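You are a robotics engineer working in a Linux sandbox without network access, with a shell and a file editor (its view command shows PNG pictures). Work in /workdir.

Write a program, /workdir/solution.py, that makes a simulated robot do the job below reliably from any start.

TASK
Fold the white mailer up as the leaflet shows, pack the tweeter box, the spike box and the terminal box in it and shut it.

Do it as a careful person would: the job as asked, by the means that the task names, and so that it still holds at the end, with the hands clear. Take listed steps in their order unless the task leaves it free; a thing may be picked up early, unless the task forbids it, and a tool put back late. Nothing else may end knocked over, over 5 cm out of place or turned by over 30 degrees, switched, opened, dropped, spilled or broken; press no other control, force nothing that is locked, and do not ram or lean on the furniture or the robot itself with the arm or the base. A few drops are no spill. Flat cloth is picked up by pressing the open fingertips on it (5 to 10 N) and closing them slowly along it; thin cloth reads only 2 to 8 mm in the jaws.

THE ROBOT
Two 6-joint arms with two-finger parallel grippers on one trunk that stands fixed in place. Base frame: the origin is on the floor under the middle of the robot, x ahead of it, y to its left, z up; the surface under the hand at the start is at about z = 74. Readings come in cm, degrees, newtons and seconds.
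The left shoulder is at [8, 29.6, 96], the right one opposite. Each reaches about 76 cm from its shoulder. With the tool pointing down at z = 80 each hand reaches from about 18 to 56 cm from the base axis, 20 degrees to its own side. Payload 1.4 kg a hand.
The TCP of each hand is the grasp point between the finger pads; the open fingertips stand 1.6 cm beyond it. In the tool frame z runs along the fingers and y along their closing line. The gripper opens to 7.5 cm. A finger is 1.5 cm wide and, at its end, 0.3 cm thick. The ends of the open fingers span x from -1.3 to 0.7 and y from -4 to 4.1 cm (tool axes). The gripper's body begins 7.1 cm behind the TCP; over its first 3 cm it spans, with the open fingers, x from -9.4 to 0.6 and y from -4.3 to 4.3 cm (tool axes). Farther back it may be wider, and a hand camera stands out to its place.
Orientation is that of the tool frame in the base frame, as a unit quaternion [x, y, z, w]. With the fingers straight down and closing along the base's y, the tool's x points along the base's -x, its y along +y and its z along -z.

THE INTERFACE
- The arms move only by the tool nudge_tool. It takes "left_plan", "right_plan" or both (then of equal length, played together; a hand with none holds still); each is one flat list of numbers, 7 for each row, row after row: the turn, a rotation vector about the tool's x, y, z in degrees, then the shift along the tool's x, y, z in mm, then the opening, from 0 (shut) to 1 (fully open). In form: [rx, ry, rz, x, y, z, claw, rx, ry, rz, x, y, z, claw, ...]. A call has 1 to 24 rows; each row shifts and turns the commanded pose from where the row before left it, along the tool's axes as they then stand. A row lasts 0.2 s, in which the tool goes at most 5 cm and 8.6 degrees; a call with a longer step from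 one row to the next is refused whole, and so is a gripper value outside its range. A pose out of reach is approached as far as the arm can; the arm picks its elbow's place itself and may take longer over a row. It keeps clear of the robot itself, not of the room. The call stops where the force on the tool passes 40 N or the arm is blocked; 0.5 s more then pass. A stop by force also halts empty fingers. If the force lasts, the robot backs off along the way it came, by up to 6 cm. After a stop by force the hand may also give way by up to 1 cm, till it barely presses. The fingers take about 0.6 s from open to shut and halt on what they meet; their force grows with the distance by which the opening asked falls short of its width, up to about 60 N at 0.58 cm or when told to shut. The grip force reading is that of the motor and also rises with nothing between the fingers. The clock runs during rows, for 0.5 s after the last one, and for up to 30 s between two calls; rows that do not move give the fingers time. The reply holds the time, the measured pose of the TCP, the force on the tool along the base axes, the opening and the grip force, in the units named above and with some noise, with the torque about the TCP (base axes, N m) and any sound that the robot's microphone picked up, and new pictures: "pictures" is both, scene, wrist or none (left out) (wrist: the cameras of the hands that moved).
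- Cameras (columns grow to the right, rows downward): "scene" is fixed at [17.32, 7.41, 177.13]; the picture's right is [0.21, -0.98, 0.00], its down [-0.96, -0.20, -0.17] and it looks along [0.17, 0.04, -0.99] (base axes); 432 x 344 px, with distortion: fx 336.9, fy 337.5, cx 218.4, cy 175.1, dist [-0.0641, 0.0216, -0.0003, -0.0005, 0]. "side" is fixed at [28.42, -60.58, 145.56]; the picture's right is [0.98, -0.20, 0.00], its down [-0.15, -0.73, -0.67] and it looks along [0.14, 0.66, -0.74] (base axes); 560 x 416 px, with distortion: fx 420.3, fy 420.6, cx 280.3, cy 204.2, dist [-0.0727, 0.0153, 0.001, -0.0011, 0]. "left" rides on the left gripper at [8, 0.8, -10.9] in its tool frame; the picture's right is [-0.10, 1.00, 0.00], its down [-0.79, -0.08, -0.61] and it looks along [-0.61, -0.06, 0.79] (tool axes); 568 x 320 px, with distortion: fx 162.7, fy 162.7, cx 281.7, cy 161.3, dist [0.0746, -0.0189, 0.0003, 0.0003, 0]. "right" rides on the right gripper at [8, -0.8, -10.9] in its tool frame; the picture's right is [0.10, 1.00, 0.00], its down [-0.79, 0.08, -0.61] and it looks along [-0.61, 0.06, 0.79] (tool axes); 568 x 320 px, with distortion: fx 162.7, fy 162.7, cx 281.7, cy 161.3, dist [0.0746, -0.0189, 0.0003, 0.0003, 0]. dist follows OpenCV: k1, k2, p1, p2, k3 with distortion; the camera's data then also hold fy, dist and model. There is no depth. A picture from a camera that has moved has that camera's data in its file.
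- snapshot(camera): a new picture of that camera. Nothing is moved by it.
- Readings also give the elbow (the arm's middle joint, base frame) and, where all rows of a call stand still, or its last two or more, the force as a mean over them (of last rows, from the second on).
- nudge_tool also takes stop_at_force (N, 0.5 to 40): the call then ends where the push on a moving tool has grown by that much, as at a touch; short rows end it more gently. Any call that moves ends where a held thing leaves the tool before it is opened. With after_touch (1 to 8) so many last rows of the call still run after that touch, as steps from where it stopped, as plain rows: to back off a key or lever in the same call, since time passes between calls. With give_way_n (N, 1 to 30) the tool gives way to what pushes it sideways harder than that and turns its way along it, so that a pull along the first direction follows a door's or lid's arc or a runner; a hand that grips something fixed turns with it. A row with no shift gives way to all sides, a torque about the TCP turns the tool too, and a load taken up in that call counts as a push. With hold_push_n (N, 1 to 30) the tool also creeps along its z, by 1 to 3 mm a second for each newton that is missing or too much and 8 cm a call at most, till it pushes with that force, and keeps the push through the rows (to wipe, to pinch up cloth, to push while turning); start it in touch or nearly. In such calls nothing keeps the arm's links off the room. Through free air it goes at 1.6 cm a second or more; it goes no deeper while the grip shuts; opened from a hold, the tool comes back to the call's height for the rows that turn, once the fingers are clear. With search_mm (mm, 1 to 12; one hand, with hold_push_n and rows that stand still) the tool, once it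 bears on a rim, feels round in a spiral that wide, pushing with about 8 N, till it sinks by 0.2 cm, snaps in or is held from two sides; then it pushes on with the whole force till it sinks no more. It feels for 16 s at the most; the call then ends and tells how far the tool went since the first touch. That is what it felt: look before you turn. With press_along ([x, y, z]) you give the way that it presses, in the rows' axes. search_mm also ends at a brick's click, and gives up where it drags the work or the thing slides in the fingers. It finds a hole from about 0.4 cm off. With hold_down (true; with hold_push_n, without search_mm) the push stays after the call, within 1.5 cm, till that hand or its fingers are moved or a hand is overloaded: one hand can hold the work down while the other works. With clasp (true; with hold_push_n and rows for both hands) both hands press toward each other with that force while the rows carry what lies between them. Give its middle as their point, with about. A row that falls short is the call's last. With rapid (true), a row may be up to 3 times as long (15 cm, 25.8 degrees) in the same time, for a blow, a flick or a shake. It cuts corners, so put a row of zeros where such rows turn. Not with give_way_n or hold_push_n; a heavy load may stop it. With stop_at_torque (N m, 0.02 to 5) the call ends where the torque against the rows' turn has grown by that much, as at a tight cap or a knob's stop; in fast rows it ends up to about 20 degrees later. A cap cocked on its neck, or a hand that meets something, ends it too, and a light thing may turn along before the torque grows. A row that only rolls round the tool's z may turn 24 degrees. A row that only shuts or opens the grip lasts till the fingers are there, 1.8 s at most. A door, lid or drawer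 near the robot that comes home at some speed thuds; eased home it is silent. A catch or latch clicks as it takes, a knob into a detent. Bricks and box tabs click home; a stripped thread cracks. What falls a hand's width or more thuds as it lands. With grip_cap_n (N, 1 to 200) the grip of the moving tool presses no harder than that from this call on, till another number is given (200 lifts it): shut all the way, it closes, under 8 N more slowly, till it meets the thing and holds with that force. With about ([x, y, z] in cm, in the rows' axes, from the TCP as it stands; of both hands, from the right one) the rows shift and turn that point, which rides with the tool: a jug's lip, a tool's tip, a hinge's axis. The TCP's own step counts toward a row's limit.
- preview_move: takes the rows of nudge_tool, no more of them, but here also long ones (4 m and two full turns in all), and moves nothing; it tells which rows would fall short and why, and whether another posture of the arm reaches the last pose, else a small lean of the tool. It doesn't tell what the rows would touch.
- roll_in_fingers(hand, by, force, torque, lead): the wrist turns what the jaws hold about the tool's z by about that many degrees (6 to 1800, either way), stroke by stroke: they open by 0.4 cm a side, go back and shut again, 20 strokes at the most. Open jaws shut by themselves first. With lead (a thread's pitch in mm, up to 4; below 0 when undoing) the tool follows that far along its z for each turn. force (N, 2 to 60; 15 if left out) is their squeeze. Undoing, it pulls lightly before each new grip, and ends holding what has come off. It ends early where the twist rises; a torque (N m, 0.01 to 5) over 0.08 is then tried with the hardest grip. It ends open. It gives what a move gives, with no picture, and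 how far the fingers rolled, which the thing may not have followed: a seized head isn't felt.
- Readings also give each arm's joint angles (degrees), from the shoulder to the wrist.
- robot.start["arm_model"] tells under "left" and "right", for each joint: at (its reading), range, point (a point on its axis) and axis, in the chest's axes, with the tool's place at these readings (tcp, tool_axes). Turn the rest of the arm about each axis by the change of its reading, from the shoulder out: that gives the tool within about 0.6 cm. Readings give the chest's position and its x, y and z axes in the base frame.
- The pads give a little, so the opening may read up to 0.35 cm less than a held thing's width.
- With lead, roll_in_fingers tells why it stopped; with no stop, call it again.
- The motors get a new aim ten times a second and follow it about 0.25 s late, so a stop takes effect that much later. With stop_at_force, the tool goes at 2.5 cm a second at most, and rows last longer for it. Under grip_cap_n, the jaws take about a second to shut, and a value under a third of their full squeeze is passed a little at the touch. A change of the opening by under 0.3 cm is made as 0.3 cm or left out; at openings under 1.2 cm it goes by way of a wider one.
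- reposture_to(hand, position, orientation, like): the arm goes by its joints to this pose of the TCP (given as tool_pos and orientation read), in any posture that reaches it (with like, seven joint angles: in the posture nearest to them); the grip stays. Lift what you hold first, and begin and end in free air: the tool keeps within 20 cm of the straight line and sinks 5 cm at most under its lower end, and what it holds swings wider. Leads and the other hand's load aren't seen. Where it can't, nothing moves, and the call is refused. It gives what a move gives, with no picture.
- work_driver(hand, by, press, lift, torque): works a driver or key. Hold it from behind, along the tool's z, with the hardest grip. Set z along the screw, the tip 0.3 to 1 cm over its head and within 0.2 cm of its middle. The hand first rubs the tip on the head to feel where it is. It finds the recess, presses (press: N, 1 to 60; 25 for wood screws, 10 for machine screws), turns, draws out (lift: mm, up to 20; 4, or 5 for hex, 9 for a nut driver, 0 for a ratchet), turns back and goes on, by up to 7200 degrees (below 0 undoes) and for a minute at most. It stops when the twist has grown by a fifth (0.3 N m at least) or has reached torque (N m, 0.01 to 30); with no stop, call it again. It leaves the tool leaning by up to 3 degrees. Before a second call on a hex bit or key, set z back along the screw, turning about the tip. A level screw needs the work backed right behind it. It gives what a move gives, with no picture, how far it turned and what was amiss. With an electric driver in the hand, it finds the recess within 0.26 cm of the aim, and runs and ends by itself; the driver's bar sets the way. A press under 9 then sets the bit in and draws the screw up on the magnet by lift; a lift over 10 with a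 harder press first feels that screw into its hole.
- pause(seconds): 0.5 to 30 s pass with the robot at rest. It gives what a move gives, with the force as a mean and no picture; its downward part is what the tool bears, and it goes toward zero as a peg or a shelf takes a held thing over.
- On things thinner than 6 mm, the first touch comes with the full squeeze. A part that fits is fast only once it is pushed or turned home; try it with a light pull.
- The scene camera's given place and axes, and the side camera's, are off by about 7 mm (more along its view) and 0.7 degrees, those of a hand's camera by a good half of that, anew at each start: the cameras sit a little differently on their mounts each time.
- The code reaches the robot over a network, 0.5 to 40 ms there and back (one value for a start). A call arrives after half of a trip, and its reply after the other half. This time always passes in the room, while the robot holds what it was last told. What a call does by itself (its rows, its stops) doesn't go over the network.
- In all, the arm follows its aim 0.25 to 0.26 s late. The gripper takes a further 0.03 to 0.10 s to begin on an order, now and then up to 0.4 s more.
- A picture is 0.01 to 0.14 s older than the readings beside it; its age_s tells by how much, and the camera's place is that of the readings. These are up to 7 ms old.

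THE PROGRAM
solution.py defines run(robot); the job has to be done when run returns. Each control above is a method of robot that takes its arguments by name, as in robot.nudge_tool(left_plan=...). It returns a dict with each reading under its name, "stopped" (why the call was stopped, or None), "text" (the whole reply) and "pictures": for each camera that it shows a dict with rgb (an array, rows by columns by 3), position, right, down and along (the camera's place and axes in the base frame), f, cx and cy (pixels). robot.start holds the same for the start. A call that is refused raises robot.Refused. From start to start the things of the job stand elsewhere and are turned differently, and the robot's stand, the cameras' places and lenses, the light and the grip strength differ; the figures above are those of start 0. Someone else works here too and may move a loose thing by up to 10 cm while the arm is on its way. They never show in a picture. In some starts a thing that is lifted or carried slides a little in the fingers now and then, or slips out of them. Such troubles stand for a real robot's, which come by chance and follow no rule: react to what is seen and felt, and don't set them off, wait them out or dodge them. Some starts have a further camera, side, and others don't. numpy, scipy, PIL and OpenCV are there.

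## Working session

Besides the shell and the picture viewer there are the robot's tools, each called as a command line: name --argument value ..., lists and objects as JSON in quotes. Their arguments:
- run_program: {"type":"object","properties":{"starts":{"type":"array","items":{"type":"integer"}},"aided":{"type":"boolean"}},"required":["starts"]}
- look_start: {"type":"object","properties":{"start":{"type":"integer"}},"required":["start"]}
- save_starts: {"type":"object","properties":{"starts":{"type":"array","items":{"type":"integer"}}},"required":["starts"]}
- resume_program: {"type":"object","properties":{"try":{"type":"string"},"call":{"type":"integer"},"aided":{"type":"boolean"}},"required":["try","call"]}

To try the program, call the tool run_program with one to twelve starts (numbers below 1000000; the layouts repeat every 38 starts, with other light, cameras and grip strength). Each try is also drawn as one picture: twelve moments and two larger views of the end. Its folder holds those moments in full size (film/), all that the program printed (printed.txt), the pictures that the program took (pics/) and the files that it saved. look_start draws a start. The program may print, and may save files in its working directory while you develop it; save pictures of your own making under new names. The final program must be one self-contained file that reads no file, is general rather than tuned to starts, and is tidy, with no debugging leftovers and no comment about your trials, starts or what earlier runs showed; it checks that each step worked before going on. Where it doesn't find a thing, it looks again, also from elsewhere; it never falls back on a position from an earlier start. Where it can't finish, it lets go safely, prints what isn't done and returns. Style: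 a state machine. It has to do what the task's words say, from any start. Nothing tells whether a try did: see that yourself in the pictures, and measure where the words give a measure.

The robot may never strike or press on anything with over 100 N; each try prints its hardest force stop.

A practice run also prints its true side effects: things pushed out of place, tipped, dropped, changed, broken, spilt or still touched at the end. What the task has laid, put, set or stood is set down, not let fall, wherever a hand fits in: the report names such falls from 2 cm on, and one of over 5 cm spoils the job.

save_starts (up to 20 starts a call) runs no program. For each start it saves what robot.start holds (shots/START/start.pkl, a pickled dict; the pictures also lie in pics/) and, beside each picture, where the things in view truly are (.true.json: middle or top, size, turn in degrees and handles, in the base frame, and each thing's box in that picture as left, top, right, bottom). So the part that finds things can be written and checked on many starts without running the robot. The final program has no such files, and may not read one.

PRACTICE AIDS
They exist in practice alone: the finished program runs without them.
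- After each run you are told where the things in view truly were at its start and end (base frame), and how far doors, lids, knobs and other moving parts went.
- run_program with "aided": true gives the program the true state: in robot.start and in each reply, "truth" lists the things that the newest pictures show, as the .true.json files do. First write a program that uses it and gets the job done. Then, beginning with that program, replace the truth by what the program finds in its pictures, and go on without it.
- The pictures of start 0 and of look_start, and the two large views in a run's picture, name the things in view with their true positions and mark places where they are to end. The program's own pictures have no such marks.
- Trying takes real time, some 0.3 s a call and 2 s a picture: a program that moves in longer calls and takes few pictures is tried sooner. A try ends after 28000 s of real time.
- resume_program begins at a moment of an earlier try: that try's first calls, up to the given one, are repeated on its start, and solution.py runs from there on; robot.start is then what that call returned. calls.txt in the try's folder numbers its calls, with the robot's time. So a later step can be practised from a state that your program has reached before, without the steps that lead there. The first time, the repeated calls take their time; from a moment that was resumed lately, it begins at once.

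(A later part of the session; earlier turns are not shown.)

```bash
cd /workdir; cat exp/i.py exp/j.py exp/l.py exp/m.py exp/n.py
```

```text
def ear(g, s, e, dz=0, debug=False, top=160):
    h = HAND[s]; pivot = np.array([s * 9.99, e * 5.9, 0])
    along = lambda a: s * X * cs(a)[0] - e * Y * cs(a)[1]; ahead = lambda a: -s * X * cs(a)[1] - e * Y * cs(a)[0]
    def K(a, outer=None, push=2):
        r = np.interp(a, [30, 75, 110, 150], [4.0, 3.6, 3.2, 3.0]); R = aimed(leaning(-s * X, np.interp(a, [60, 120], [42, 45])), Z)
        p = pivot + along(a) * r - ahead(a) * .2 + Z * (2.5 + dz)
        w = max(0, (np.interp(a, [110, 150], [7.6, 6.15]) if outer is None else outer) - e * p[1])
        T = rolled(g, h, tip_at(p + e * Y * w / 2, R, (.3, 0)))
        return g.pushing(h, T, ahead(a) * push * np.interp(a, [120, 150], [1, 0])), w
    S = shifted(K(-50, push=0)[0], y=e * 2.5)
    g.travel({h: [shifted(S, x=s * 5.5, z=1.5)]}, 0); g.move({h: S}, step=2)
    W = K
    for A in [range(-50, 11, 15), range(25, 56, 15), range(70, 101, 15), range(112, 137, 12), [148, top, top]] if debug else [list(range(-50, 101, 15)) + [112, 124, 136, 148, top, top]]:
        g.move({h: [W(a) for a in A]}, step=1.2)
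        if debug: g.see('%s %s g %s' % (g.tip(h), g.force(h), g.arms[h].opening), cam=h)
    g.call('pause', seconds=2)
    g.move({h: [W(a, 6.0, 0) for a in (145, 130, 115, 100, 85, 85)]}, step=1.2)
    if debug: g.see('back', cam=h)
    T, w = W(80, 7.2, 0); g.move({h: [(T, w), shifted(T, x=s * 7, z=1)]}, step=2); g.see('ear', cam=h)

def finger(g, s, which, u, z, tilt, w, fu=0, fz=0, y=-2.5):
    R = turn(X, 8) @ aimed(leaning(-s * X, tilt), -Y); corner = (0, which * np.sign(R[:, 1] @ X) * s * w / 2)
    return g.pushing(HAND[s], tip_at([s * u, y, z], R, corner), np.array([s * fu, 0, fz]), corner), w
def finger_at(g, s, which):
    h = HAND[s]; T = g.pose(h); p = apply(T, [0, which * np.sign(T[:3, 1] @ X) * s * g.arms[h].opening / 2, TIP]); return np.array([p[0] * s, p[2]])
def side_lift(g, s, debug=True):
    h = HAND[s]; K = lambda *k: finger(g, s, 1, *k, y=-1)[0]; S = K(26.4, .05, 13, 7.5)
    g.travel({h: [shifted(S, z=8), shifted(S, z=4)]}, 7.5)
    g.move({h: shifted(S, z=1)}, step=1.5); g.settle(h, shifted(S, z=1), 1, .2)
    miss = g.aim(h)[:3, 3] - g.pose(h)[:3, 3]; miss[2] = min(0, miss[2])
    g.move({h: [shifted(S, *miss - Z * .5), shifted(K(24.7, .05, 13, 7.5, -8, -2), *miss)]}, step=.5)
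    du, dz = (finger_at(g, s, 1) - [25.2, .05]) * (not MOCK); print('  in', du, dz, g.force(h))
    O = lambda u, z, t, fu, fz: K(u + du, z + dz, t, 7.5, fu, fz)
    A = lambda a, r, t: O(10.33 + r * cs(a)[0], .15 + r * cs(a)[1], t, -1.3 * cs(a)[1], 1.3 * cs(a)[0])
    ways = [[O(25.2, .05, 13, -8, -1), O(25.2, .6, 13, -8, 1.2), O(25.05, 1.5, 16, -7, 1.5)], [O(24.85, 2.2, 28, -5, 1.2)], [O(24.6, 2.5, 40, -3, 1.2)], [O(23.5, 2.5, 52, -1.5, 1.2)], [A(13, 12, 58)], [A(a, 12, 58) for a in (25, 38, 50, 62)]]
    for way in ways if debug else [sum(ways, [])]:
        g.move({h: way}, step=.7 if way is not ways[-1] else 1.5)
        if debug: g.see('%s %s' % (finger_at(g, s, 1), g.force(h)), cam=h)
    g.move({h: [A(48, 12.5, 58), A(32, 13, 58), A(22, 17.5, 58)]}, step=2); g.see('rel', cam=h)
    return dz
def side_roll(g, s, dz=0, debug=True):
    h = HAND[s]; K = lambda u, z, *k: finger(g, s, -1, u, z + dz, *k)
    def A(cu, cz, a, r, t, w, f): return K(cu + r * cs(a)[0], cz + r * cs(a)[1], t, w, -f * cs(a)[1], f * cs(a)[0])
    def go(way, tag, step=1.5, cam=h):
        g.move({h: way}, step=step)
        if debug: g.see('%s is %s F %s g %s' % (tag, finger_at(g, s, -1), g.force(h), g.arms[h].opening), cam=cam)
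    B = lambda *k: A(10.33, .15, *k); C = lambda *k: A(10.33, 7.45, *k)
    D = lambda a, r, f: A(9.65, 7.45, a, r, 0, min(7.5, np.interp(a, [180, 215], [12, 10.3]) - 9.65 - r * cs(a)[0]), f)
    go([B(18, 17.5, 58, 0, 0), B(20, 14, 58, 0, 0), B(25, 11.2, 60, 0, 0)], 'under', 2)
    go([B(45, 11.2, 60, 0, .5), B(65, 11.2, 55, 2, 1), B(80, 11.2, 48, 5, 1), B(90, 11.2, 42, 7.5, 1.5)], 'up')
    go([C(105, 3.8, 38, 7.5, 3.5), C(125, 3.8, 30, 7.5, 3.5)], 'top', .8)
    go([C(150, 4, 18, 7.5, 2), C(175, 4.2, 8, 7.5, 2)], 'flat', .8, 'side')
    go([D(195, 3.8, 4), D(215, 3.8, 3)], 'over', .8)
    go([D(230, 4, 2), D(245, 4.2, 1)], 'down', .8, 'side')
    T = tip_at([s * 10, -2.5, 3 + dz], turn(X, 8) @ aimed(-Z, -Y)); go([(T, 1.3)], 'near', .8); go([(T, 0)] * 4, 'squeeze')
    go([3] * 3, 'open')
def side_pry(g, s):
    h = HAND[s]; c = Crease((s * 17.3, -2.5), s * X, 7.9)
    g.travel({h: standing([s * 24, -2.5, 8], aimed(leaning(-s * X, 13), -Y))})
    dz, a = pry(g, h, c, -Y, 8, 1.9, 55, tilt=15, give=.1, w=4); let_go(g, h, c, a); g.see('rel', cam=h)
    return dz
def side_roll(g, s, dz=0, debug=True):
    h = HAND[s]; K = lambda u, z, *k: finger(g, s, -1, u, z + dz, *k)
    def A(cu, cz, a, r, t, w, f): return K(cu + r * cs(a)[0], cz + r * cs(a)[1], t, w, -f * cs(a)[1], f * cs(a)[0])
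    def go(way, tag, step=1.5, cam=h):
        g.move({h: way}, step=step)
        if debug: g.see('%s is %s F %s g %s' % (tag, finger_at(g, s, -1), g.force(h), g.arms[h].opening), cam=cam)
    B = lambda *k: A(10.33, .15, *k); C = lambda *k: A(10.1, 7.9, *k)
    D = lambda a, r, f: A(9.8, 7.8, a, r, 0, min(7.5, np.interp(a, [180, 215], [12, 10.3]) - 9.8 - r * cs(a)[0]), f)
    go([K(27.5, 4, 45, 0), K(27.3, 1.5, 55, 0), K(24.3, 1.5, 55, 0)], 'under', 1.5)
    go([B(20, 13.3, 56, 0, .5), B(45, 12.6, 60, 0, 1), B(65, 12.2, 55, 2, 1), B(80, 12, 48, 5, 1), B(92, 11.8, 42, 7.5, 1.5)], 'up')
    go([C(115, 3.8, 34, 7.5, 2), C(140, 3.8, 24, 7.5, 2)], 'top', .8)
    go([C(160, 3.8, 14, 7.5, 2), C(180, 3.8, 6, 7.5, 2)], 'flat', .8, 'side')
    go([D(200, 3.8, 2), D(218, 3.8, 2)], 'over', .8)
    go([D(232, 4, 2), D(245, 4.3, 1)], 'down', .8, 'side')
    T = tip_at([s * 10, -2.5, 3 + dz], turn(X, 8) @ aimed(-Z, -Y)); go([(T, 1.3)], 'near', .8); go([(T, 0)] * 4, 'squeeze')
    go([3] * 3, 'open')
def side_roll(g, s, dz=0, debug=True, d=2.6):
    h = HAND[s]; K = lambda u, z, *k: finger(g, s, -1, u, z + dz, *k)
    def A(cu, cz, a, r, t, w, f): return K(cu + r * cs(a)[0], cz + r * cs(a)[1], t, w, -f * cs(a)[1], f * cs(a)[0])
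    def go(way, tag, step=1.5, cam=h):
        g.move({h: way}, step=step)
        if debug: g.see('%s is %s F %s g %s' % (tag, finger_at(g, s, -1), g.force(h), g.arms[h].opening), cam=cam)
    B = lambda *k: A(10.33, .15, *k)
    C = lambda a, t, out, f: A(10.33, 7.45, a, d, t, min(7.5, (out - 10.33 - d * cs(a)[0]) / cs(t)[0]), f)
    go([K(27.5, 4, 45, 0), K(27.3, 1.5, 55, 0), K(24.3, 1.5, 55, 0)], 'under', 1.5)
    go([B(20, 13.3, 58, 0, .5), B(40, 12.8, 62, 0, 1), B(60, 12.4, 62, 0, 1)], 'lift', 2)
    go([B(40, 12.4, 64, 0, 0), B(27, 11.5, 66, 0, 0), B(24, 9.5, 66, 0, 0)], 'free', 2)
    go([B(40, 9.5, 64, 0, .7), B(60, 9.5, 56, 0, 1.3), B(80, 9.5, 42, 2, 1.3), B(97, 9.5, 28, 4.5, 2.5)], 'up')
    go([C(125, 24, 13, 5)], 'top', .8); go([C(145, 20, 12.5, 5)], 'top', .8); go([C(165, 15, 12, 4.5)], 'top', .8); go([C(185, 8, 11.3, 4.5)], 'top', .8)
    go([C(205, 2, 10.8, 4)], 'top', .8); go([C(222, 0, 10.5, 3)], 'top', .8)
    T = lambda z: tip_at([s * 10, -2.5, z + dz], turn(X, 8) @ aimed(-Z, -Y)); go([(T(5), 1.5)], 'near', .8); go([(T(3.5), 1.5), (T(2), 1.5)], 'deep', .8); go([0] * 4, 'squeeze')
    go([4] * 3, 'open')
PALM = (.3, 0, -7.1)
def side_roll(g, s, dz=0, debug=True):
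    h = HAND[s]; K = lambda u, z, *k: finger(g, s, -1, u, z + dz, *k)
    def go(way, tag, step=1.5, cam=h):
        g.move({h: way}, step=step)
        if debug: g.see('%s is %s F %s g %s' % (tag, finger_at(g, s, -1), g.force(h), g.arms[h].opening), cam=cam)
    go([K(27.5, 4, 45, 0), K(27.3, .3, 55, 0), K(25, .3, 56, 0), K(22.6, .4, 56, 0, -1.5), K(21, 2.7, 58, 0, -1, .5), K(19.2, 5.7, 60, 0, -1, .5), K(16.4, 8.6, 60, 0, -1, .5)], 'lift', 1.5)
    go([K(13.1, 10.1, 56, 2.5, -1, 0), K(10, 10.4, 48, 6, -1, 0)], 'up', 1)
    go([K(8.2, 10, 44, 6.2, -1, -1), K(7.2, 9.1, 40, 5.6, -1.5, -1.5)], 'top', .8)
    go([K(6.7, 7.4, 27, 5, -1, -2), K(7.2, 5.4, 14, 3.8, -.5, -2), K(8.1, 4.2, 5, 2.5, 0, -2), K(8.4, 3.6, 0, 2.1, 0, -1)], 'down', .8)
    g.move({h: [0] * 4}, grip_cap_n=200); g.see('squeeze %s' % g.arms[h].opening, cam=h)
def side_press(g, s, dz=0):
    h = HAND[s]; u = s * g.tip(h)[0] if not MOCK else 10
    def P(z, f=0):
        R = turn(X, 38) @ aimed(-Z, -Y); return g.pushing(h, frame(R, [s * u, -2.6, z + dz] - R @ PALM), -Z * f, PALM)
    g.move({h: [1.6] * 2 + [P(9.3), P(8.2, 3)]}, step=1.2); g.see('on %s F %s' % (apply(g.pose(h), PALM), g.force(h)), cam=h)
    g.move({h: [1.02] * 3})
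    for f in range(8, 36, 5):
        r = g.move({h: P(8.0, f)}, step=.8); g.see('%s %s F %s g %s' % (f, apply(g.pose(h), PALM), g.force(h), g.arms[h].opening), cam=h)
        if 'click' in r['text'] or g.force(h)[2] > 31 or (MOCK and f > 20): break
    g.move({h: [1.6] * 3}, grip_cap_n=200); g.see('loose', cam=h)
    g.move({h: [P(9.5), 4.5, shifted(P(9.5), z=7.5)]}, step=2); g.see('side', cam=h)
def grasp_pose(g, h, p, yaw, lean=24):
    C = [tip_at(p, aimed(leaning(a, lean), -a)) for a in (turn(Z, yaw) @ X, turn(Z, yaw) @ -X)]
    return max(C, key=lambda G: min(g.arms[h].margin(g.as_read(h, shifted(G, z=z))) for z in (0, 5)))
def pick(g, h, name):
    t = [t for t in g.truth if t['name'] == name][0]; c = apply(inverse(g.work), t['centre']); yaw = t['yaw'] - math.degrees(math.atan2(g.work[1, 0], g.work[0, 0])) + (90 if t['size'][0] < t['size'][1] else 0)
    G = grasp_pose(g, h, [c[0], c[1], .6], yaw)
    g.travel({h: shifted(G, z=4.5)}, 7.5); g.move({h: shifted(G, z=.6)}, step=1.2); g.settle(h, G, 2, .15)
    g.move({h: [0] * 2}, grip_cap_n=25); g.show('picked', h); z = g.tip(h)[2]
    g.move({h: shifted(g.aim(h), z=4)}, step=1.5); return z
def put(g, h, G, w):
    g.move({h: shifted(G, z=.8)}, step=1.5); g.settle(h, shifted(G, z=.15), 2, .15); g.move({h: [w] * 2}, grip_cap_n=200); g.show('put', h)
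def hold_base(g, s, force=22, come=True):
    k = HAND[-s]; R = aimed(leaning(s * X, 15), -s * X)
    if come: g.travel({k: [standing([-s * 12, -3, 16], aimed(leaning(s * X, 10), -s * X - Y)), standing([-s * 4.5, 0, 11], R)]}, 0)
    hold(g, k, (-s * 4.5, -.5), force, R, side=s * X * 3)
def lid_frames(lid, tuck=0): return panel_frames(dict(back=90, lid=lid, tuck=tuck))
def side_on(s, lean=70): return aimed(-Y * cs(lean)[0] - s * X * cs(lean)[1], s * X - Y)
def tuck_grip(s, lid, tuck=0, back=0):
    R = side_on(s, 65); return lid_frames(lid, tuck)['tuck'] @ tip_at([s * 4, 26.2, CARD / 2] - R[:, 2] * back, R)
def down_lid(lid): return -lid_frames(lid)['lid'][:3, 1]
def grip_tuck(g, s, lid, come=True):
    h = HAND[s]; G = tuck_grip(s, lid)
    g.travel({h: tuck_grip(s, lid, back=8)}, 5); g.move({h: G}, step=2); g.settle(h, G, 2, .2)
    miss = g.aim(h)[:3, 3] - g.pose(h)[:3, 3]
    g.move({h: [0, 0, 0, shifted(g.pushing(h, G, down_lid(lid) * 6), *miss)]}, step=1, grip_cap_n=200); g.show('tuck', h); return miss
def leave_tuck(g, s, lid, tuck=0):
    h = HAND[s]; P = g.pose(h); g.move({h: [P, 4.5, 4.5, shifted(P, *-P[:3, 2] * 8)]}, step=2)
def wing(g, s, lid, top=174, debug=True):
    h = HAND[s]; F = lid_frames(lid)['lid']; R = side_on(s)
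    def K(a, outer=None, push=2):
        r = np.interp(a, [30, 110, 160], [4.3, 3.9, 3.7]); ahead = np.array([-s * cs(a)[1], 0, cs(a)[0]])
        p = np.array([s * (9.22 + r * cs(a)[0]), 19.8, .15 + r * cs(a)[1]]) - ahead * .2
        w = max(0, p[2] - (np.interp(a, [110, 155], [-1.7, 0]) if outer is None else outer))
        T = F @ tip_at(p - Z * w / 2, R)
        return g.pushing(h, T, F[:3, :3] @ ahead * push * np.interp(a, [120, 150], [1, 0])), w
    S = shifted(K(-40, push=0)[0], *F[:3, :3] @ [0, 0, -1])
    g.travel({h: shifted(S, x=s * 6)}, 0); g.move({h: S}, step=2)
    for A in [range(-40, 51, 15), range(65, 126, 15), [138, 150, 162, top, top]] if debug else [list(range(-40, 126, 15)) + [138, 150, 162, top, top]]:
        g.move({h: [K(a) for a in A]}, step=1.2)
        if debug: g.see('%s %s g %s' % (apply(inverse(F), g.tip(h)), g.force(h), g.arms[h].opening), cam=h)
    g.call('pause', seconds=2)
    g.move({h: [K(a, -.5, 0) for a in (160, 140, 120, 100, 80)]}, step=1.2)
    T, w = K(75, -1.5, 0); g.move({h: [(T, w), shifted(T, x=s * 7)]}, step=2); g.see('wing', cam=h)
def crease_tuck(g, s, lid, miss, top=110, to=35):
    h = HAND[s]; K = lambda l, t, f=5: shifted(g.pushing(h, tuck_grip(s, l, t), down_lid(l) * f), *miss)
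    g.move({h: [K(lid, t) for t in range(10, top + 1, 10)]}, step=1.5); g.see('tuck %s' % g.force(h), cam=OTHER[h])
    for part in np.linspace(0, 1, 10)[1:].reshape(3, 3):
        g.move({h: [K(lid + (to - lid) * k, top + (62 - top) * k, 4) for k in part]}, step=1.5); g.see('lid %s' % g.force(h), cam=OTHER[h])
def goods_pose(k, lean, y=.9): s = SIDES[k]; return standing([s * 1.2, y, 2.1], turn(Y, s * 8) @ aimed(leaning(Y, lean), -Y))
def hold_goods(g, k, lean=24, force=15):
    s = SIDES[k]; T = goods_pose(k, lean); H = goods_pose(k, 30, -1)
    g.travel({k: [shifted(H, x=s * 14, y=-3, z=9.5), shifted(H, x=s * 3, y=-1, z=8.5), shifted(H, z=7), shifted(T, y=-1, z=3)]}, 0)
    g.move({k: shifted(T, z=.8)}, step=1.5); g.settle(k, shifted(T, z=.8), 1, .3)
    miss = (g.aim(k)[:3, 3] - g.pose(k)[:3, 3]) * [1, 1, 0]
    g.move({k: [shifted(T, *miss), shifted(g.pushing(k, T, -Z * force), *miss)]}, step=.6); g.show('hold', k); return miss
def leave_goods(g, k):
    s = SIDES[k]; P = g.pose(k); H = goods_pose(k, 32, -1.5)
    g.move({k: [P, shifted(P, y=.3, z=2), shifted(H, y=.5, z=5), shifted(H, y=-1.5, z=8.5)]}, step=2.5); g.travel({k: standing([s * 22, -3, 14], aimed(leaning(Y - s * X, 30), s * X - Y))})
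def wing(g, s, lid, debug=True):
    h = HAND[s]; F = lid_frames(lid + 11)['lid']; R = side_on(s)
    def K(u, z, back, push=0):
        w = max(0, z - back); T = F @ tip_at([s * (9.22 + u), 19.8, .15 + z - w / 2], R)
        return g.pushing(h, T, F[:3, :3] @ unit([-s * z, 0, u]) * push), w
    S = K(3.6, -4, 0)[0]
    g.travel({h: shifted(S, x=s * 6)}, 0); g.move({h: S}, step=2)
    ways = [[K(3.6, 0, 0, 1), K(3.3, 2.2, -1, 2), K(2.4, 3.5, -2.5, 2)], [K(.8, 3.9, -3, 2), K(-1, 3.5, -3, 2)], [K(-2.4, 2.4, -2, 2), K(-3.3, 1, -1, 1), K(-3.7, .1, -.5), K(-3.7, .1, -.5)]]
    for way in ways if debug else [sum(ways, [])]:
        g.move({h: way}, step=1.2)
        if debug: g.see('%s %s g %s' % (apply(inverse(F), g.tip(h)), g.force(h), g.arms[h].opening), cam=h)
    g.call('pause', seconds=1)
    g.move({h: [K(-3.3, 1.2, -1.5), K(-2, 2.6, -2), K(1, 3, -2.5), K(8, 3, -2.5)]}, step=1.5); g.see('wing', cam=h)
def tuck(g, s, lid, miss, top=108, to=24):
    h, k = HAND[s], HAND[-s]; G = tuck_grip(s, lid)
    g.move({k: shifted(g.pushing(k, goods_pose(k, 39), -Z * 15), *miss)}); g.show('lean', k)
    g.travel({h: tuck_grip(s, lid, back=8)}, 5); g.move({h: G}, step=2); g.settle(h, G, 1, .3); g.move({h: [0] * 2}, grip_cap_n=200)
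    g.move({h: [tuck_grip(s, lid, t) for t in np.linspace(0, top, 12)[1:]]}, step=1.5); g.see('tuck %s %s' % (g.tip(h), g.force(h)), cam='side')
    g.move({h: [tuck_grip(s, lid + (to - lid) * k, top + (55 - top) * k) for k in np.linspace(0, 1, 8)[1:]]}, step=1.5); g.see('lid %s %s' % (g.tip(h), g.force(h)), cam='side')
    g.move({h: tuck_grip(s, 8, 58)}, step=1.5); leave_tuck(g, s, 8); g.see('free', cam=h)
def astride(s, lid, tuck, r, b=None, tilt=None, w=None, x=1.5, lean=15):
    F = lid_frames(lid, tuck); front = apply(F['tuck'], [s * x, 24.66 + r, 0])
    if b is not None: back = apply(F['lid'], [s * x, 24.66 - b, 0])
    if tilt is not None:
        across = np.array([0, cs(tilt)[0], cs(tilt)[1]]) * w
        front, back = (front, front + across) if b is None else (back - across, back)
    d = back - front; R = turn(d, s * lean) @ aimed(np.cross(d, X), s * X)
    return tip_at((front + back) / 2, R, (.3, 0)), np.linalg.norm(d)
def tuck_grip(s, lid, tuck=0, back=0):
    R = side_on(s, 68); return lid_frames(lid, tuck)['tuck'] @ tip_at([s * (4.5 + back), 26.5, CARD / 2], R)
def lid_from_grip(g, s):
    c = apply(g.pose(HAND[s]) @ inverse(tuck_grip(s, 0)), [0, 5.9, 18.9]); return math.degrees(math.atan2(5.9 - c[1], c[2] - 7.47))
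def crease_tuck(g, s, lid, top=110, at=-16):
    h = HAND[s]; G = tuck_grip(s, lid)
    g.travel({h: tuck_grip(s, lid, back=8)}, 5); g.move({h: G}, step=2); g.settle(h, G, 2, .3)
    miss = g.aim(h)[:3, 3] - g.pose(h)[:3, 3]; g.move({h: [0] * 2}, grip_cap_n=200); g.see('grip %s %s' % (miss, g.force(h)), cam='side')
    def K(l, t, down, ahead):
        F = lid_frames(l)['lid']; T = tuck_grip(s, l, t); c = apply(inverse(T), apply(F, [s * 4.5, 24.66, 0]))
        return shifted(g.pushing(h, T, F[:3, :3] @ [0, -down, ahead], c), *miss)
    g.move({h: [K(lid, 0, 8, 0)] + [K(lid + (at - lid) * k, 60 * k, 9, -1.7) for k in np.linspace(0, 1, 7)[1:]]}, step=1.5); g.see('half %.0f %s' % (lid_from_grip(g, s), g.force(h)), cam='side')
    g.move({h: [K(at, t, 9, -1.7) for t in (70, 80, 90, 100)]}, step=1.5); l = lid_from_grip(g, s); g.see('100 %.0f %s' % (l, g.force(h)), cam='side')
    g.move({h: [K(at, top + l - at, 9, -1.7)]}, step=1.5); g.see('top %.0f %s' % (lid_from_grip(g, s), g.force(h)), cam='side')
    g.move({h: [K(at, 90, 8, -1), K(at, 75, 6, -.5), K(at, 63, 0, 0)]}, step=1.5); P = g.aim(h); g.move({h: [3, 3, shifted(P, x=s * 8)]}, step=2); g.see('free', cam='side')
def goods_way(k):
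    s = SIDES[k]; H = shifted(goods_pose(k, 30, -3.8), z=6.7)
    return [shifted(H, x=s * 16, z=1.2), H, shifted(goods_pose(k, 35, -1.6), z=3.4), goods_pose(k, 39.5, .5)]
def hold_goods(g, k, force=15):
    *way, T = goods_way(k)
    g.travel({k: way}, 0)
    g.move({k: shifted(T, z=.8)}, step=1.5); g.settle(k, shifted(T, z=.8), 1, .3)
    miss = (g.aim(k)[:3, 3] - g.pose(k)[:3, 3]) * [1, 1, 0]
    g.move({k: [shifted(T, *miss), shifted(g.pushing(k, T, -Z * force), *miss)]}, step=.6); g.show('hold', k); return miss
def leave_goods(g, k):
    way = goods_way(k)[2::-1]; g.move({k: [g.pose(k)] + [shifted(T, z=.6) for T in way] + [shifted(way[-1], x=SIDES[k] * 5, z=1)]}, step=2.5)
def wing(g, s, lid, debug=True):
    h = HAND[s]; F = lid_frames(lid + 9)['lid']; R = side_on(s, 78)
    def K(u, z, back, push=0):
        w = max(0, z - back); T = F @ tip_at([s * (9.22 + u), 18.8, .15 + z - w / 2], R)
        return g.pushing(h, T, F[:3, :3] @ unit([-s * z, 0, u]) * push), w
    S = K(3.6, -4, 0)[0]
    g.travel({h: [shifted(S, x=s * 8, y=-8), shifted(S, x=s * 7)]}, 0); g.move({h: S}, step=2)
    ways = [[K(3.6, 0, 0, 1), K(3.3, 2.2, -1, 2), K(2.4, 3.5, -2.5, 2)], [K(.8, 3.9, -3, 2), K(-1, 3.5, -3, 2)], [K(-2.3, 2.4, -2, 2), K(-3.1, 1, -1, 1), K(-3.4, .1, -.5), K(-3.4, .1, -.5)]]
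    for way in ways if debug else [sum(ways, [])]:
        g.move({h: way}, step=1.2)
        if debug: g.see('%s %s g %s' % (apply(inverse(F), g.tip(h)), g.force(h), g.arms[h].opening), cam=h)
    g.call('pause', seconds=1)
    g.move({h: [K(-3, 1.2, -1.5), K(-2, 2.6, -2), K(1, 3, -2.5), K(9, 3, -2.5)]}, step=1.5); g.see('wing', cam=h)
def shut(g, s, lid, tuck, debug=True):
    h = HAND[s]; K = lambda *a, **k: astride(s, *a, **k)
    def go(way, tag, step=1.2, cam='side'):
        g.move({h: way}, step=step)
        if debug: g.see('%s is %s aim %s F %s g %s' % (tag, g.tip(h), apply(g.aim(h), [0, 0, TIP]), g.force(h), g.arms[h].opening), cam=cam)
    S = K(lid, tuck, 5, tilt=5, w=7.5)[0]
    g.travel({h: [shifted(S, x=s * 14, y=-2, z=3), shifted(S, z=2.5)]}, 7.5); g.settle(h, shifted(S, z=2), 1, .3)
    go([K(lid, tuck, 5, tilt=5, w=7.5), K(lid + 6, (tuck + 103) / 2, 5, tilt=-2, w=7.5), K(lid + 9, 103, 5, tilt=-8, w=7.5)], 'level')
    go([K(5, 105, 4.8, 2.3), K(18, 106, 4.8, 3.6), K(32, 107, 4.8, 5)], 'astride', cam=h)
    go([K(44, 110, 4.8, 6)], 'near')
    go([K(54, 113, 4.8, 6.2)], 'enter')
    go([K(62, 108, 4.3, 6)], 'in', cam=h)
    go([K(66, 108, 4, 5, 12, 7.5), K(75, 90, 4, 3.8, 5, 7.5)], 'push')
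    T = K(90, 90, 4, 3.5, 0, 7.5)[0]
    go([K(85, 90, 4, 3.5, 0, 7.5), g.pushing(h, T, -Z * 10)], 'home')
    g.call('pause', seconds=2)
    go([T, shifted(T, z=3), shifted(T, z=10)], 'off'); g.call('pause', seconds=3); g.see('later', cam=h)
def pick(g, h, name, depth=1.15):
    def G():
        t = [t for t in g.truth if t['name'] == name][0]; c = apply(inverse(g.work), t['centre']); yaw = t['yaw'] - math.degrees(math.atan2(g.work[1, 0], g.work[0, 0])) + (90 if t['size'][0] < t['size'][1] else 0)
        return grasp_pose(g, h, [c[0], c[1], t['size'][2] - depth + .15], yaw)
    g.see(); g.travel({h: shifted(G(), z=5.5)}, 7.5); g.see(cam=h); T = G()
    g.move({h: [shifted(T, z=4), shifted(T, z=.6)]}, step=1.5); g.settle(h, T, 2, .15)
    g.move({h: [0] * 2}, grip_cap_n=25); g.show('picked', h); z = g.tip(h)[2]
    g.move({h: shifted(g.aim(h), z=4)}, step=1.5); return z
def pack(g, h, name, x, tilt, width, drop=0):
    s = SIDES[h]
    z = pick(g, h, name); R = turn(Y, -tilt) @ aimed(leaning(Y, 24), -Y)
    G = tip_at([x, .4, z + CARD + drop + abs(cs(tilt)[1]) * width / 2], R)
    O = tip_at([s * 17, -1, 11], aimed(leaning(Y, 24), -Y))
    g.travel({h: [shifted(O, x=s * 7, z=-5), O, shifted(G, z=9.5, y=-.5)]})
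    g.move({h: shifted(G, z=3)}, step=2); g.settle(h, shifted(G, z=2.5), 1, .15)
    put(g, h, G, width + .5)
    A = g.aim(h); g.move({h: [shifted(A, *-A[:3, 2] * 2), shifted(A, x=-np.sign(tilt) * 1.5, y=-1, z=10)]}, step=2); g.see('packed', cam=h)
    for t in g.truth:
        if t['name'].endswith(' box'): print('   ', t['name'], apply(inverse(g.work), t['centre']), t['yaw'], t.get('tilt'))
def shut(g, s, lid, tuck):
    h = HAND[s]; K = lambda *a, **k: astride(s, *a, **k); miss = np.zeros(3)
    def go(way, tag, step=1.2, cam='side', settle=False):
        g.move({h: [(shifted(T, *miss), w) for T, w in way]}, step=step)
        if settle:
            g.settle(h, way[-1][0], 2, .25); miss[:] = g.aim(h)[:3, 3] - way[-1][0][:3, 3]
        g.see('%s is %s want %s F %s g %s' % (tag, g.tip(h), apply(way[-1][0], [0, 0, TIP]), g.force(h), g.arms[h].opening), cam=cam)
    S = K(lid, tuck, 5, tilt=5, w=7.5)[0]
    g.travel({h: [shifted(S, x=s * 14, y=-2, z=3), shifted(S, z=2.5)]}, 7.5); g.settle(h, shifted(S, z=2), 1, .3)
    go([K(lid, tuck, 5, tilt=5, w=7.5), K(lid + 6, (tuck + 103) / 2, 5, tilt=-2, w=7.5), K(lid + 9, 103, 5, tilt=-8, w=7.5), K(5, 105, 4.8, 2.3), K(18, 105, 4.8, 3.6), K(32, 105, 4.8, 5), K(46, 106, 4.8, 6)], 'near', settle=True)
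    go([K(55, 107, 4.5, 6), K(65, 103, 3.5, 6)], 'in', cam=h, settle=True)
    go([K(67, 100, 4, 6, 2, 6.6), K(71, 100, 4, 6, -10, 7.5)], 'open'); go([K(80, 90, 4, 5.7, -12, 7.5)], 'push')
    T = K(90, 90, 4, 5.5, -12, 7.5)[0]
    go([(T, 7.5), (g.pushing(h, T, -Z * 12), 7.5)], 'home')
    g.call('pause', seconds=2)
    lift_off(g, h, 10); g.see('off'); g.call('pause', seconds=5); g.see('later', cam=h)
def clear(g, h): s = SIDES[h]; g.travel({h: standing([s * 24, -3, 14], aimed(leaning(Y, 24), -Y))})
def run(robot):
    g = resume_rig(robot, '076', 250); g.see(relocate=True)
    expect(g, ('base', 'tuck'), front=90, back=90, lid=-19, **{f'{s}_{k}': 90 for s in SIDES for k in ('front_ear', 'back_ear', 'outer', 'top', 'inner')})
    clear(g, 'right'); pack(g, 'right', 'terminal box', 5.5, 18, 4.5); clear(g, 'right')
    pack(g, 'left', 'tweeter box', -.2, 0, 5.6, .5); clear(g, 'left'); lid = g.see(relocate=True).get('lid', -19)
    crease_tuck(g, 1, lid); lid = g.see(relocate=True).get('lid', -16)
    hold_goods(g, 'right'); wing(g, -1, lid, False); leave_goods(g, 'right'); lid = g.see(relocate=True).get('lid', -14)
    hold_goods(g, 'left'); wing(g, 1, lid, False); leave_goods(g, 'left'); f = g.see(relocate=True)
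    shut(g, 1, f.get('lid', -12), f.get('tuck', 56))
```

```bash
cd /workdir; cat tl.py tmp/cal.py mock.py mx.sh mk.sh; cat exp/k.py exp/h1.py exp/i1.py exp/j1.py exp/k1.py
```

```text
import json,os,pickle,numpy as np,cv2
def truth(i):
    T={}
    for c in ['scene','side','left','right']:
        p=f'/workdir/shots/{i}/pics/000_{c}.true.json'
        if os.path.exists(p):
            for t in json.load(open(p))['things']: T[t['name']]=t
    return T
def start(i): return pickle.load(open(f'/workdir/shots/{i}/start.pkl','rb'))
from scipy.spatial.transform import Rotation as Rot
LOC={'front wall':(0,-5.9),'back wall':(0,5.9),'lid':(0,13.22),'tuck flap':(0,24.66)}
CEN={'front wall':(0,-9.52),'back wall':(0,9.57),'lid':(0,18.96),'tuck flap':(0,27.99)}
for s,n in((-1,'left'),(1,'right')):
    LOC.update({n+' front ear':(s*9.99,-9.63),n+' back ear':(s*9.99,9.63),n+' outer wall':(s*10.33,0),n+' wall top':(s*17.63,0),n+' inner wall':(s*18.31,0),n+' lid wing':(s*9.22,18.78)})
    CEN.update({n+' front ear':(s*12.64,-9.42),n+' back ear':(s*12.64,9.42),n+' outer wall':(s*14.0,0),n+' wall top':(s*17.985,0),n+' inner wall':(s*21.91,0),n+' lid wing':(s*11.94,18.93)})
def flatpose(T):
    A=[(0,0)];B=[T['white mailer']['centre'][:2]]
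    for n in LOC:
        t=T.get('white mailer '+n)
        if t: A+=[LOC[n],CEN[n]];B+=[t['pivot'][:2],t['centre'][:2]]
    A=np.array(A);B=np.array(B);a=A-A.mean(0);b=B-B.mean(0)
    th=np.arctan2((a[:,0]*b[:,1]-a[:,1]*b[:,0]).sum(),(a*b).sum())
    R=np.array([[np.cos(th),-np.sin(th)],[np.sin(th),np.cos(th)]])
    return np.r_[B.mean(0)-R@A.mean(0),th]
def proj(p,P):
    R=np.array([p['right'],p['down'],p['along']]); X=(P-np.array(p['position']))@R.T
    x=X[...,0]/X[...,2]; y=X[...,1]/X[...,2]; k1,k2,p1,p2,k3=p['dist']; r2=x*x+y*y; f=1+k1*r2+k2*r2*r2+k3*r2**3
    return np.stack([p['f']*(x*f+2*p1*x*y+p2*(r2+2*x*x))+p['cx'],p['fy']*(y*f+p1*(r2+2*y*y)+2*p2*x*y)+p['cy']],-1)
import sys; sys.path[:0]=['/workdir','/workdir/src']
from tl import *; from kin import *
from scipy.ndimage import map_coordinates
from scipy.optimize import least_squares
np.set_printoptions(precision=2,suppress=True,linewidth=170)
SEG=[[(1.2,-13.15),(9.9,-13.15)],[(10.4,-12.93),(12.7,-12.8)],[(12.8,-12.8),(15.3,-11.4)],[(15.35,-11.3),(15.35,-6.7)],[(15.7,-6.02),(17.4,-6.02)],[(18.4,-5.6),(25.2,-5.3)],[(25.3,-5.2),(25.3,-4.5)],[(25.5,-4.1),(25.5,-2.2)],[(25.3,-1.7),(25.3,1.7)],[(25.5,2.2),(25.5,4.1)],[(25.2,5.3),(18.4,5.6)],[(17.4,6.02),(15.7,6.02)],[(15.35,6.7),(15.35,11.3)],[(15.3,11.4),(12.8,12.8)],[(12.2,14.6),(13.55,15.8)],[(13.55,15.8),(15.45,18.3)],[(15.5,18.5),(15.5,21.6)],[(15.4,21.75),(9.5,23.85)],[(8.7,25.2),(8.7,29)],[(6.4,31.3),(0,31.3)]]
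def samples(SEG,d=.5):
    P=[];N=[];I=[]
    for k,(a,b) in enumerate(SEG):
        a=np.array(a);b=np.array(b);L=np.linalg.norm(b-a);n=max(1,int(L/d));t=(b-a)/L
        for j in range(n):
            p=a+(b-a)*(j+.5)/n
            for s in(1,-1): P.append([s*p[0],p[1],0]);N.append([s*t[1],-t[0],0]);I.append(k+(j+.5)/n)
    return np.array(P),np.array(N),np.array(I)
P0,N0,I0=samples(SEG)
def camT(p): return frame(Rot.from_matrix(np.array([p['right'],p['down'],p['along']]).T).as_matrix(),p['position'])
def pj(p,C,P):
    X=apply(inverse(C),P); z=np.maximum(X[:,2],1)
    x=X[:,0]/z; y=X[:,1]/z; k1,k2,p1,p2,k3=p['dist']; r2=np.minimum(x*x+y*y,4.2); f=1+k1*r2+k2*r2*r2
    return np.stack([p['f']*(x*f+2*p1*x*y+p2*(r2+2*x*x))+p['cx'],p['fy']*(y*f+p1*(r2+2*y*y)+2*p2*x*y)+p['cy']],-1)
def fit(p,M,C):
    im=p['rgb'].astype(np.float32); H,W=im.shape[:2]
    P=apply(M,P0);N=N0@M[:3,:3].T
    for L in (22,14,8,4,3):
        u=pj(p,C,P); t=pj(p,C,P+.1*np.cross(Z,N))-u; o=pj(p,C,P+.1*N)-u
        n=np.c_[t[:,1],-t[:,0]]; n/=np.linalg.norm(n,axis=1)[:,None]+1e-9; n*=np.sign((n*o).sum(1))[:,None]
        s=np.arange(-L-3,L+3.1,.5); q=u[:,None]+n[:,None]*s[None,:,None]
        pr=np.stack([map_coordinates(im[...,c],[q[...,1],q[...,0]],order=1,cval=np.nan) for c in range(3)],-1)
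        ch=(pr[...,0]-pr[...,2])/(pr[...,0]+pr[...,2]+1)
        B=pr[...,2]; g=(B[:,4:-8]-B[:,8:-4]); ok=(ch[:,12:]-ch[:,:-12]>.06)&(B[:,:-12]>B[:,12:]*1.15)&(pr[:,12:,0]>.45*pr[:,:-12,0])
        g=np.nan_to_num(g*ok); k=g.argmax(1); r=np.arange(len(k)); good=g[r,k]>10
        off=np.zeros(len(k))
        for i in np.where(good)[0]:
            w=np.clip(g[i,max(0,k[i]-3):k[i]+4]-.5*g[i,k[i]],0,None); off[i]=(w*s[6:-6][max(0,k[i]-3):k[i]+4]).sum()/w.sum()
        tg=(u+n*off[:,None])[good]; nn=n[good]
        f=lambda x:((pj(p,twist(x,C[:3,3])@C,P[good])-tg)*nn).sum(1)
        res=least_squares(f,np.zeros(6),loss='cauchy',f_scale=L/8,x_scale=[.03]*3+[1]*3); C=twist(res.x,C[:3,3])@C
    sc=(o*n).sum(1)[good]*10
    J=res.jac; cov=np.linalg.inv(J.T@J+1e-6*np.eye(6))*.3**2
    return C,res.fun,good,sc,np.sqrt(np.diag(cov))
if __name__=='__main__':
  log=pickle.load(open(sys.argv[1]+'/log.pkl','rb')); st=int(sys.argv[1].split('start')[1])
  x,y,a=flatpose(truth(st)); M=frame(turn(Z,np.degrees(a)),[x,y,74.28])
  E=[];out=[]
  for tag,r,pics,cmd in log:
    if tag not in pics: continue
    p=pics[tag]; C0=camT(p); C,res,good,sc,sd=fit(p,M,C0)
    m=np.abs(res)<1.5
    if tag in HANDS:
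        T=frame(Rot.from_quat(r[tag+'_orientation']).as_matrix(),r[tag+'_tool_pos']); Tt=C@inverse(C0)@T
        q=np.array(r[tag+'_joint angles'])[Kinematics.USED]
        print(tag,good.sum(),'%.2f'%np.median(np.abs(res)),q.round(),'dp',Tt[:3,3]-T[:3,3],'rot base',np.degrees(rotvec(Tt[:3,:3]@T[:3,:3].T)),'sd %.2f'%sd[3:].max())
        E+=list(zip(I0[good][m],(-res/sc)[m])); out.append((tag,q,T,C0,C,sd,r))
    else: print(tag,good.sum(),np.median(np.abs(res)),C[:3,3]-C0[:3,3],np.degrees(rotvec(C[:3,:3]@C0[:3,:3].T)))
  E=np.array(E)
  for k in range(len(SEG)):
    e=E[(E[:,0]>k)&(E[:,0]<k+1)]; print(SEG[k],len(e),np.array([np.median(e[e[:,0]<=k+.5,1]),np.median(e[e[:,0]>=k+.5,1])]))
  pickle.dump(out,open(f'/workdir/tmp/cal{st}.pkl','wb'))
"""offline kinematic stand-in for the robot: python3 mock.py START [log.pkl]"""
import sys, pickle, os, numpy as np
from scipy.spatial.transform import Rotation as Rot
sys.path.insert(0,'/workdir'); import solution as S, tl
class Mock:
    class Refused(Exception): pass
    def __init__(s, st):
        s.st=st; s.start=tl.start(st); s.r={k:v for k,v in s.start.items() if k not in('arm_model',)}; s.r['text']=''
        s.T={h:S.frame(Rot.from_quat(s.r[h+'_orientation']).as_matrix(),s.r[h+'_tool_pos']) for h in S.HANDS}
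        s.r['truth']=list(tl.truth(st).values()); s.calls=0
    def nudge_tool(s, left_plan=None, right_plan=None, **o):
        s.r['stopped']=None; s.calls+=1
        for h,p in zip(S.HANDS,(left_plan,right_plan)):
            if p is None: continue
            p=np.reshape(p,(-1,7)); assert len(p)<=24
            if 'stop_at_force' in o: p=p[:max(1,len(p)//2)]; s.r['stopped']='the force on the tool changed by as much as was asked'
            for row in p:
                assert np.linalg.norm(row[:3])<=8.6 and np.linalg.norm(row[3:6])<=50, row
                s.T[h]=s.T[h]@S.frame(Rot.from_rotvec(np.radians(row[:3])).as_matrix(),row[3:6]/10); s.r[h+'_opening']=7.5*row[6]
            s.r[h+'_tool_pos']=list(s.T[h][:3,3]); s.r[h+'_orientation']=list(Rot.from_matrix(s.T[h][:3,:3]).as_quat())
        s.r['time_s']+=.5+.2*len(p if p is not None else np.reshape(left_plan,(-1,7)))
        return dict(s.r)
    def snapshot(s,camera): return dict(s.r)
    def pause(s,seconds): return dict(s.r)
os.makedirs('/workdir/tmp/mock',exist_ok=True); os.chdir('/workdir/tmp/mock'); m=Mock(int(sys.argv[1])); S.run(m); print('mock done',m.calls,'calls',m.r['time_s'])
#!/bin/bash
cd /workdir; ./mk.sh src/kin.py src/calib.py src/mailer.py src/rig.py exp/dev.py $(for f in ${1//,/ }; do echo exp/$f.py; done); (python3 mock.py ${2:-28} noff 2>&1 | grep -a '!! near') & python3 mock.py ${2:-28} 2>&1 | grep -a '!!\|Error\|line \|mock done\|spots'; wait
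#!/bin/bash
cd /workdir; cat "$@" > solution.py; python3 -m py_compile solution.py
def pack(g, h, name, x, tilt, width):
    s = SIDES[h]
    z = pick(g, h, name); R = turn(Y, -tilt) @ aimed(leaning(Y, 24), -Y)
    G = tip_at([x, .4, z + CARD + abs(cs(tilt)[1]) * width / 2], R); P = g.pose(h)
    O = tip_at([s * 17, -1, 11], aimed(leaning(Y, 24), -Y))
    g.travel({h: [shifted(O, x=s * 7, z=-5), O, shifted(G, z=9.5, y=-.5)]}); g.see('over', cam=h)
    g.move({h: shifted(G, z=3)}, step=2); g.settle(h, shifted(G, z=2.5), 1, .15)
    put(g, h, G, width + .8)
    A = g.aim(h); g.move({h: [shifted(A, *-A[:3, 2] * 2), shifted(A, x=-np.sign(tilt) * 1.5, y=-1, z=10)]}, step=2); g.see('packed', cam=h)
    for t in g.truth:
        if t['name'].endswith(' box'): print('   ', t['name'], apply(inverse(g.work), t['centre']), t['yaw'], t.get('tilt'))
def run(robot):
    g = resume_rig(robot, '052', 66); n = -1
    front(g, n, .28, 1); swing(g, n)
    g.travel({'left': standing([-20, -10, 10], aimed(leaning(X, 30), -Y))}, 0)
    hold_base(g, -1)
    ear(g, -1, -1, debug=True); ear(g, -1, 1, debug=True)
    side_pry(g, -1)
def run(robot):
    g = resume_rig(robot, '063', 148); h = 'left'; s = -1; PALM = (.3, 0, -7.1)
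    expect(g, ('outer', 'top', 'inner', 'ear'), front=85, back=88, lid=-17, left_front_ear=88, left_back_ear=88)
    def go(y, z, lean, w, f=0):
        R = turn(X, lean) @ aimed(-Z, -Y); T = frame(R, [s * 10, y, z] - R @ PALM)
        r = g.move({h: (g.pushing(h, T, -Z * f, PALM), w)}, step=.8); g.see('%s %s F %s g %s' % (g.tip(h), apply(g.pose(h), PALM), g.force(h), g.arms[h].opening), cam=h); return r
    go(-2.6, 8.2, 40, 1.5, 5)
    r = g.move({h: [0] * 5}, grip_cap_n=5); g.see('squeeze %s %s' % (g.arms[h].opening, r.get('left_grasp_force')))
    go(-2.6, 8.0, 40, 0, 10); go(-2.6, 7.8, 40, 0, 16); g.call('pause', seconds=2); g.see()
    g.move({h: [1.6] * 3}, grip_cap_n=200); g.see()
    go(-2.6, 9.5, 40, 1.6); g.move({h: [4] * 3}); g.see('open', cam=h); lift_off(g, h, 8); g.see('up', cam=h)
def run(robot):
    g = resume_rig(robot, '068', 218); h = 'right'
    expect(g, ('base', 'right outer', 'right top', 'right inner'), front=88, back=88, lid=-19, left_front_ear=90, left_back_ear=90, left_outer=90, left_top=90, left_inner=90, right_back_ear=88, right_front_ear=88)
    side_press(g, 1, .27)
def run(robot):
    g = resume_rig(robot, '069', 229)
    expect(g, ('base',), front=90, back=90, lid=-19, **{f'{s}_{k}': 90 for s in SIDES for k in ('front_ear', 'back_ear', 'outer', 'top', 'inner')})
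    lift_off(g, 'left', 11)
    g.travel({'left': standing([-24, -3, 14], aimed(-Z, -Y)), 'right': standing([24, -3, 14], aimed(-Z, -Y))}); g.see('start', relocate=True)
    pack(g, 'right', 'spike box', -5.35, -18, 4)
    g.travel({'right': standing([24, -3, 14], aimed(-Z, -Y))}); g.see()
    pack(g, 'right', 'terminal box', 5.15, 18, 4.5)
    g.travel({'right': standing([24, -3, 14], aimed(-Z, -Y))}); g.see()
    pack(g, 'left', 'tweeter box', -.2, 0, 5.6)
    g.travel({'left': standing([-24, -3, 14], aimed(-Z, -Y))}); g.see()
```

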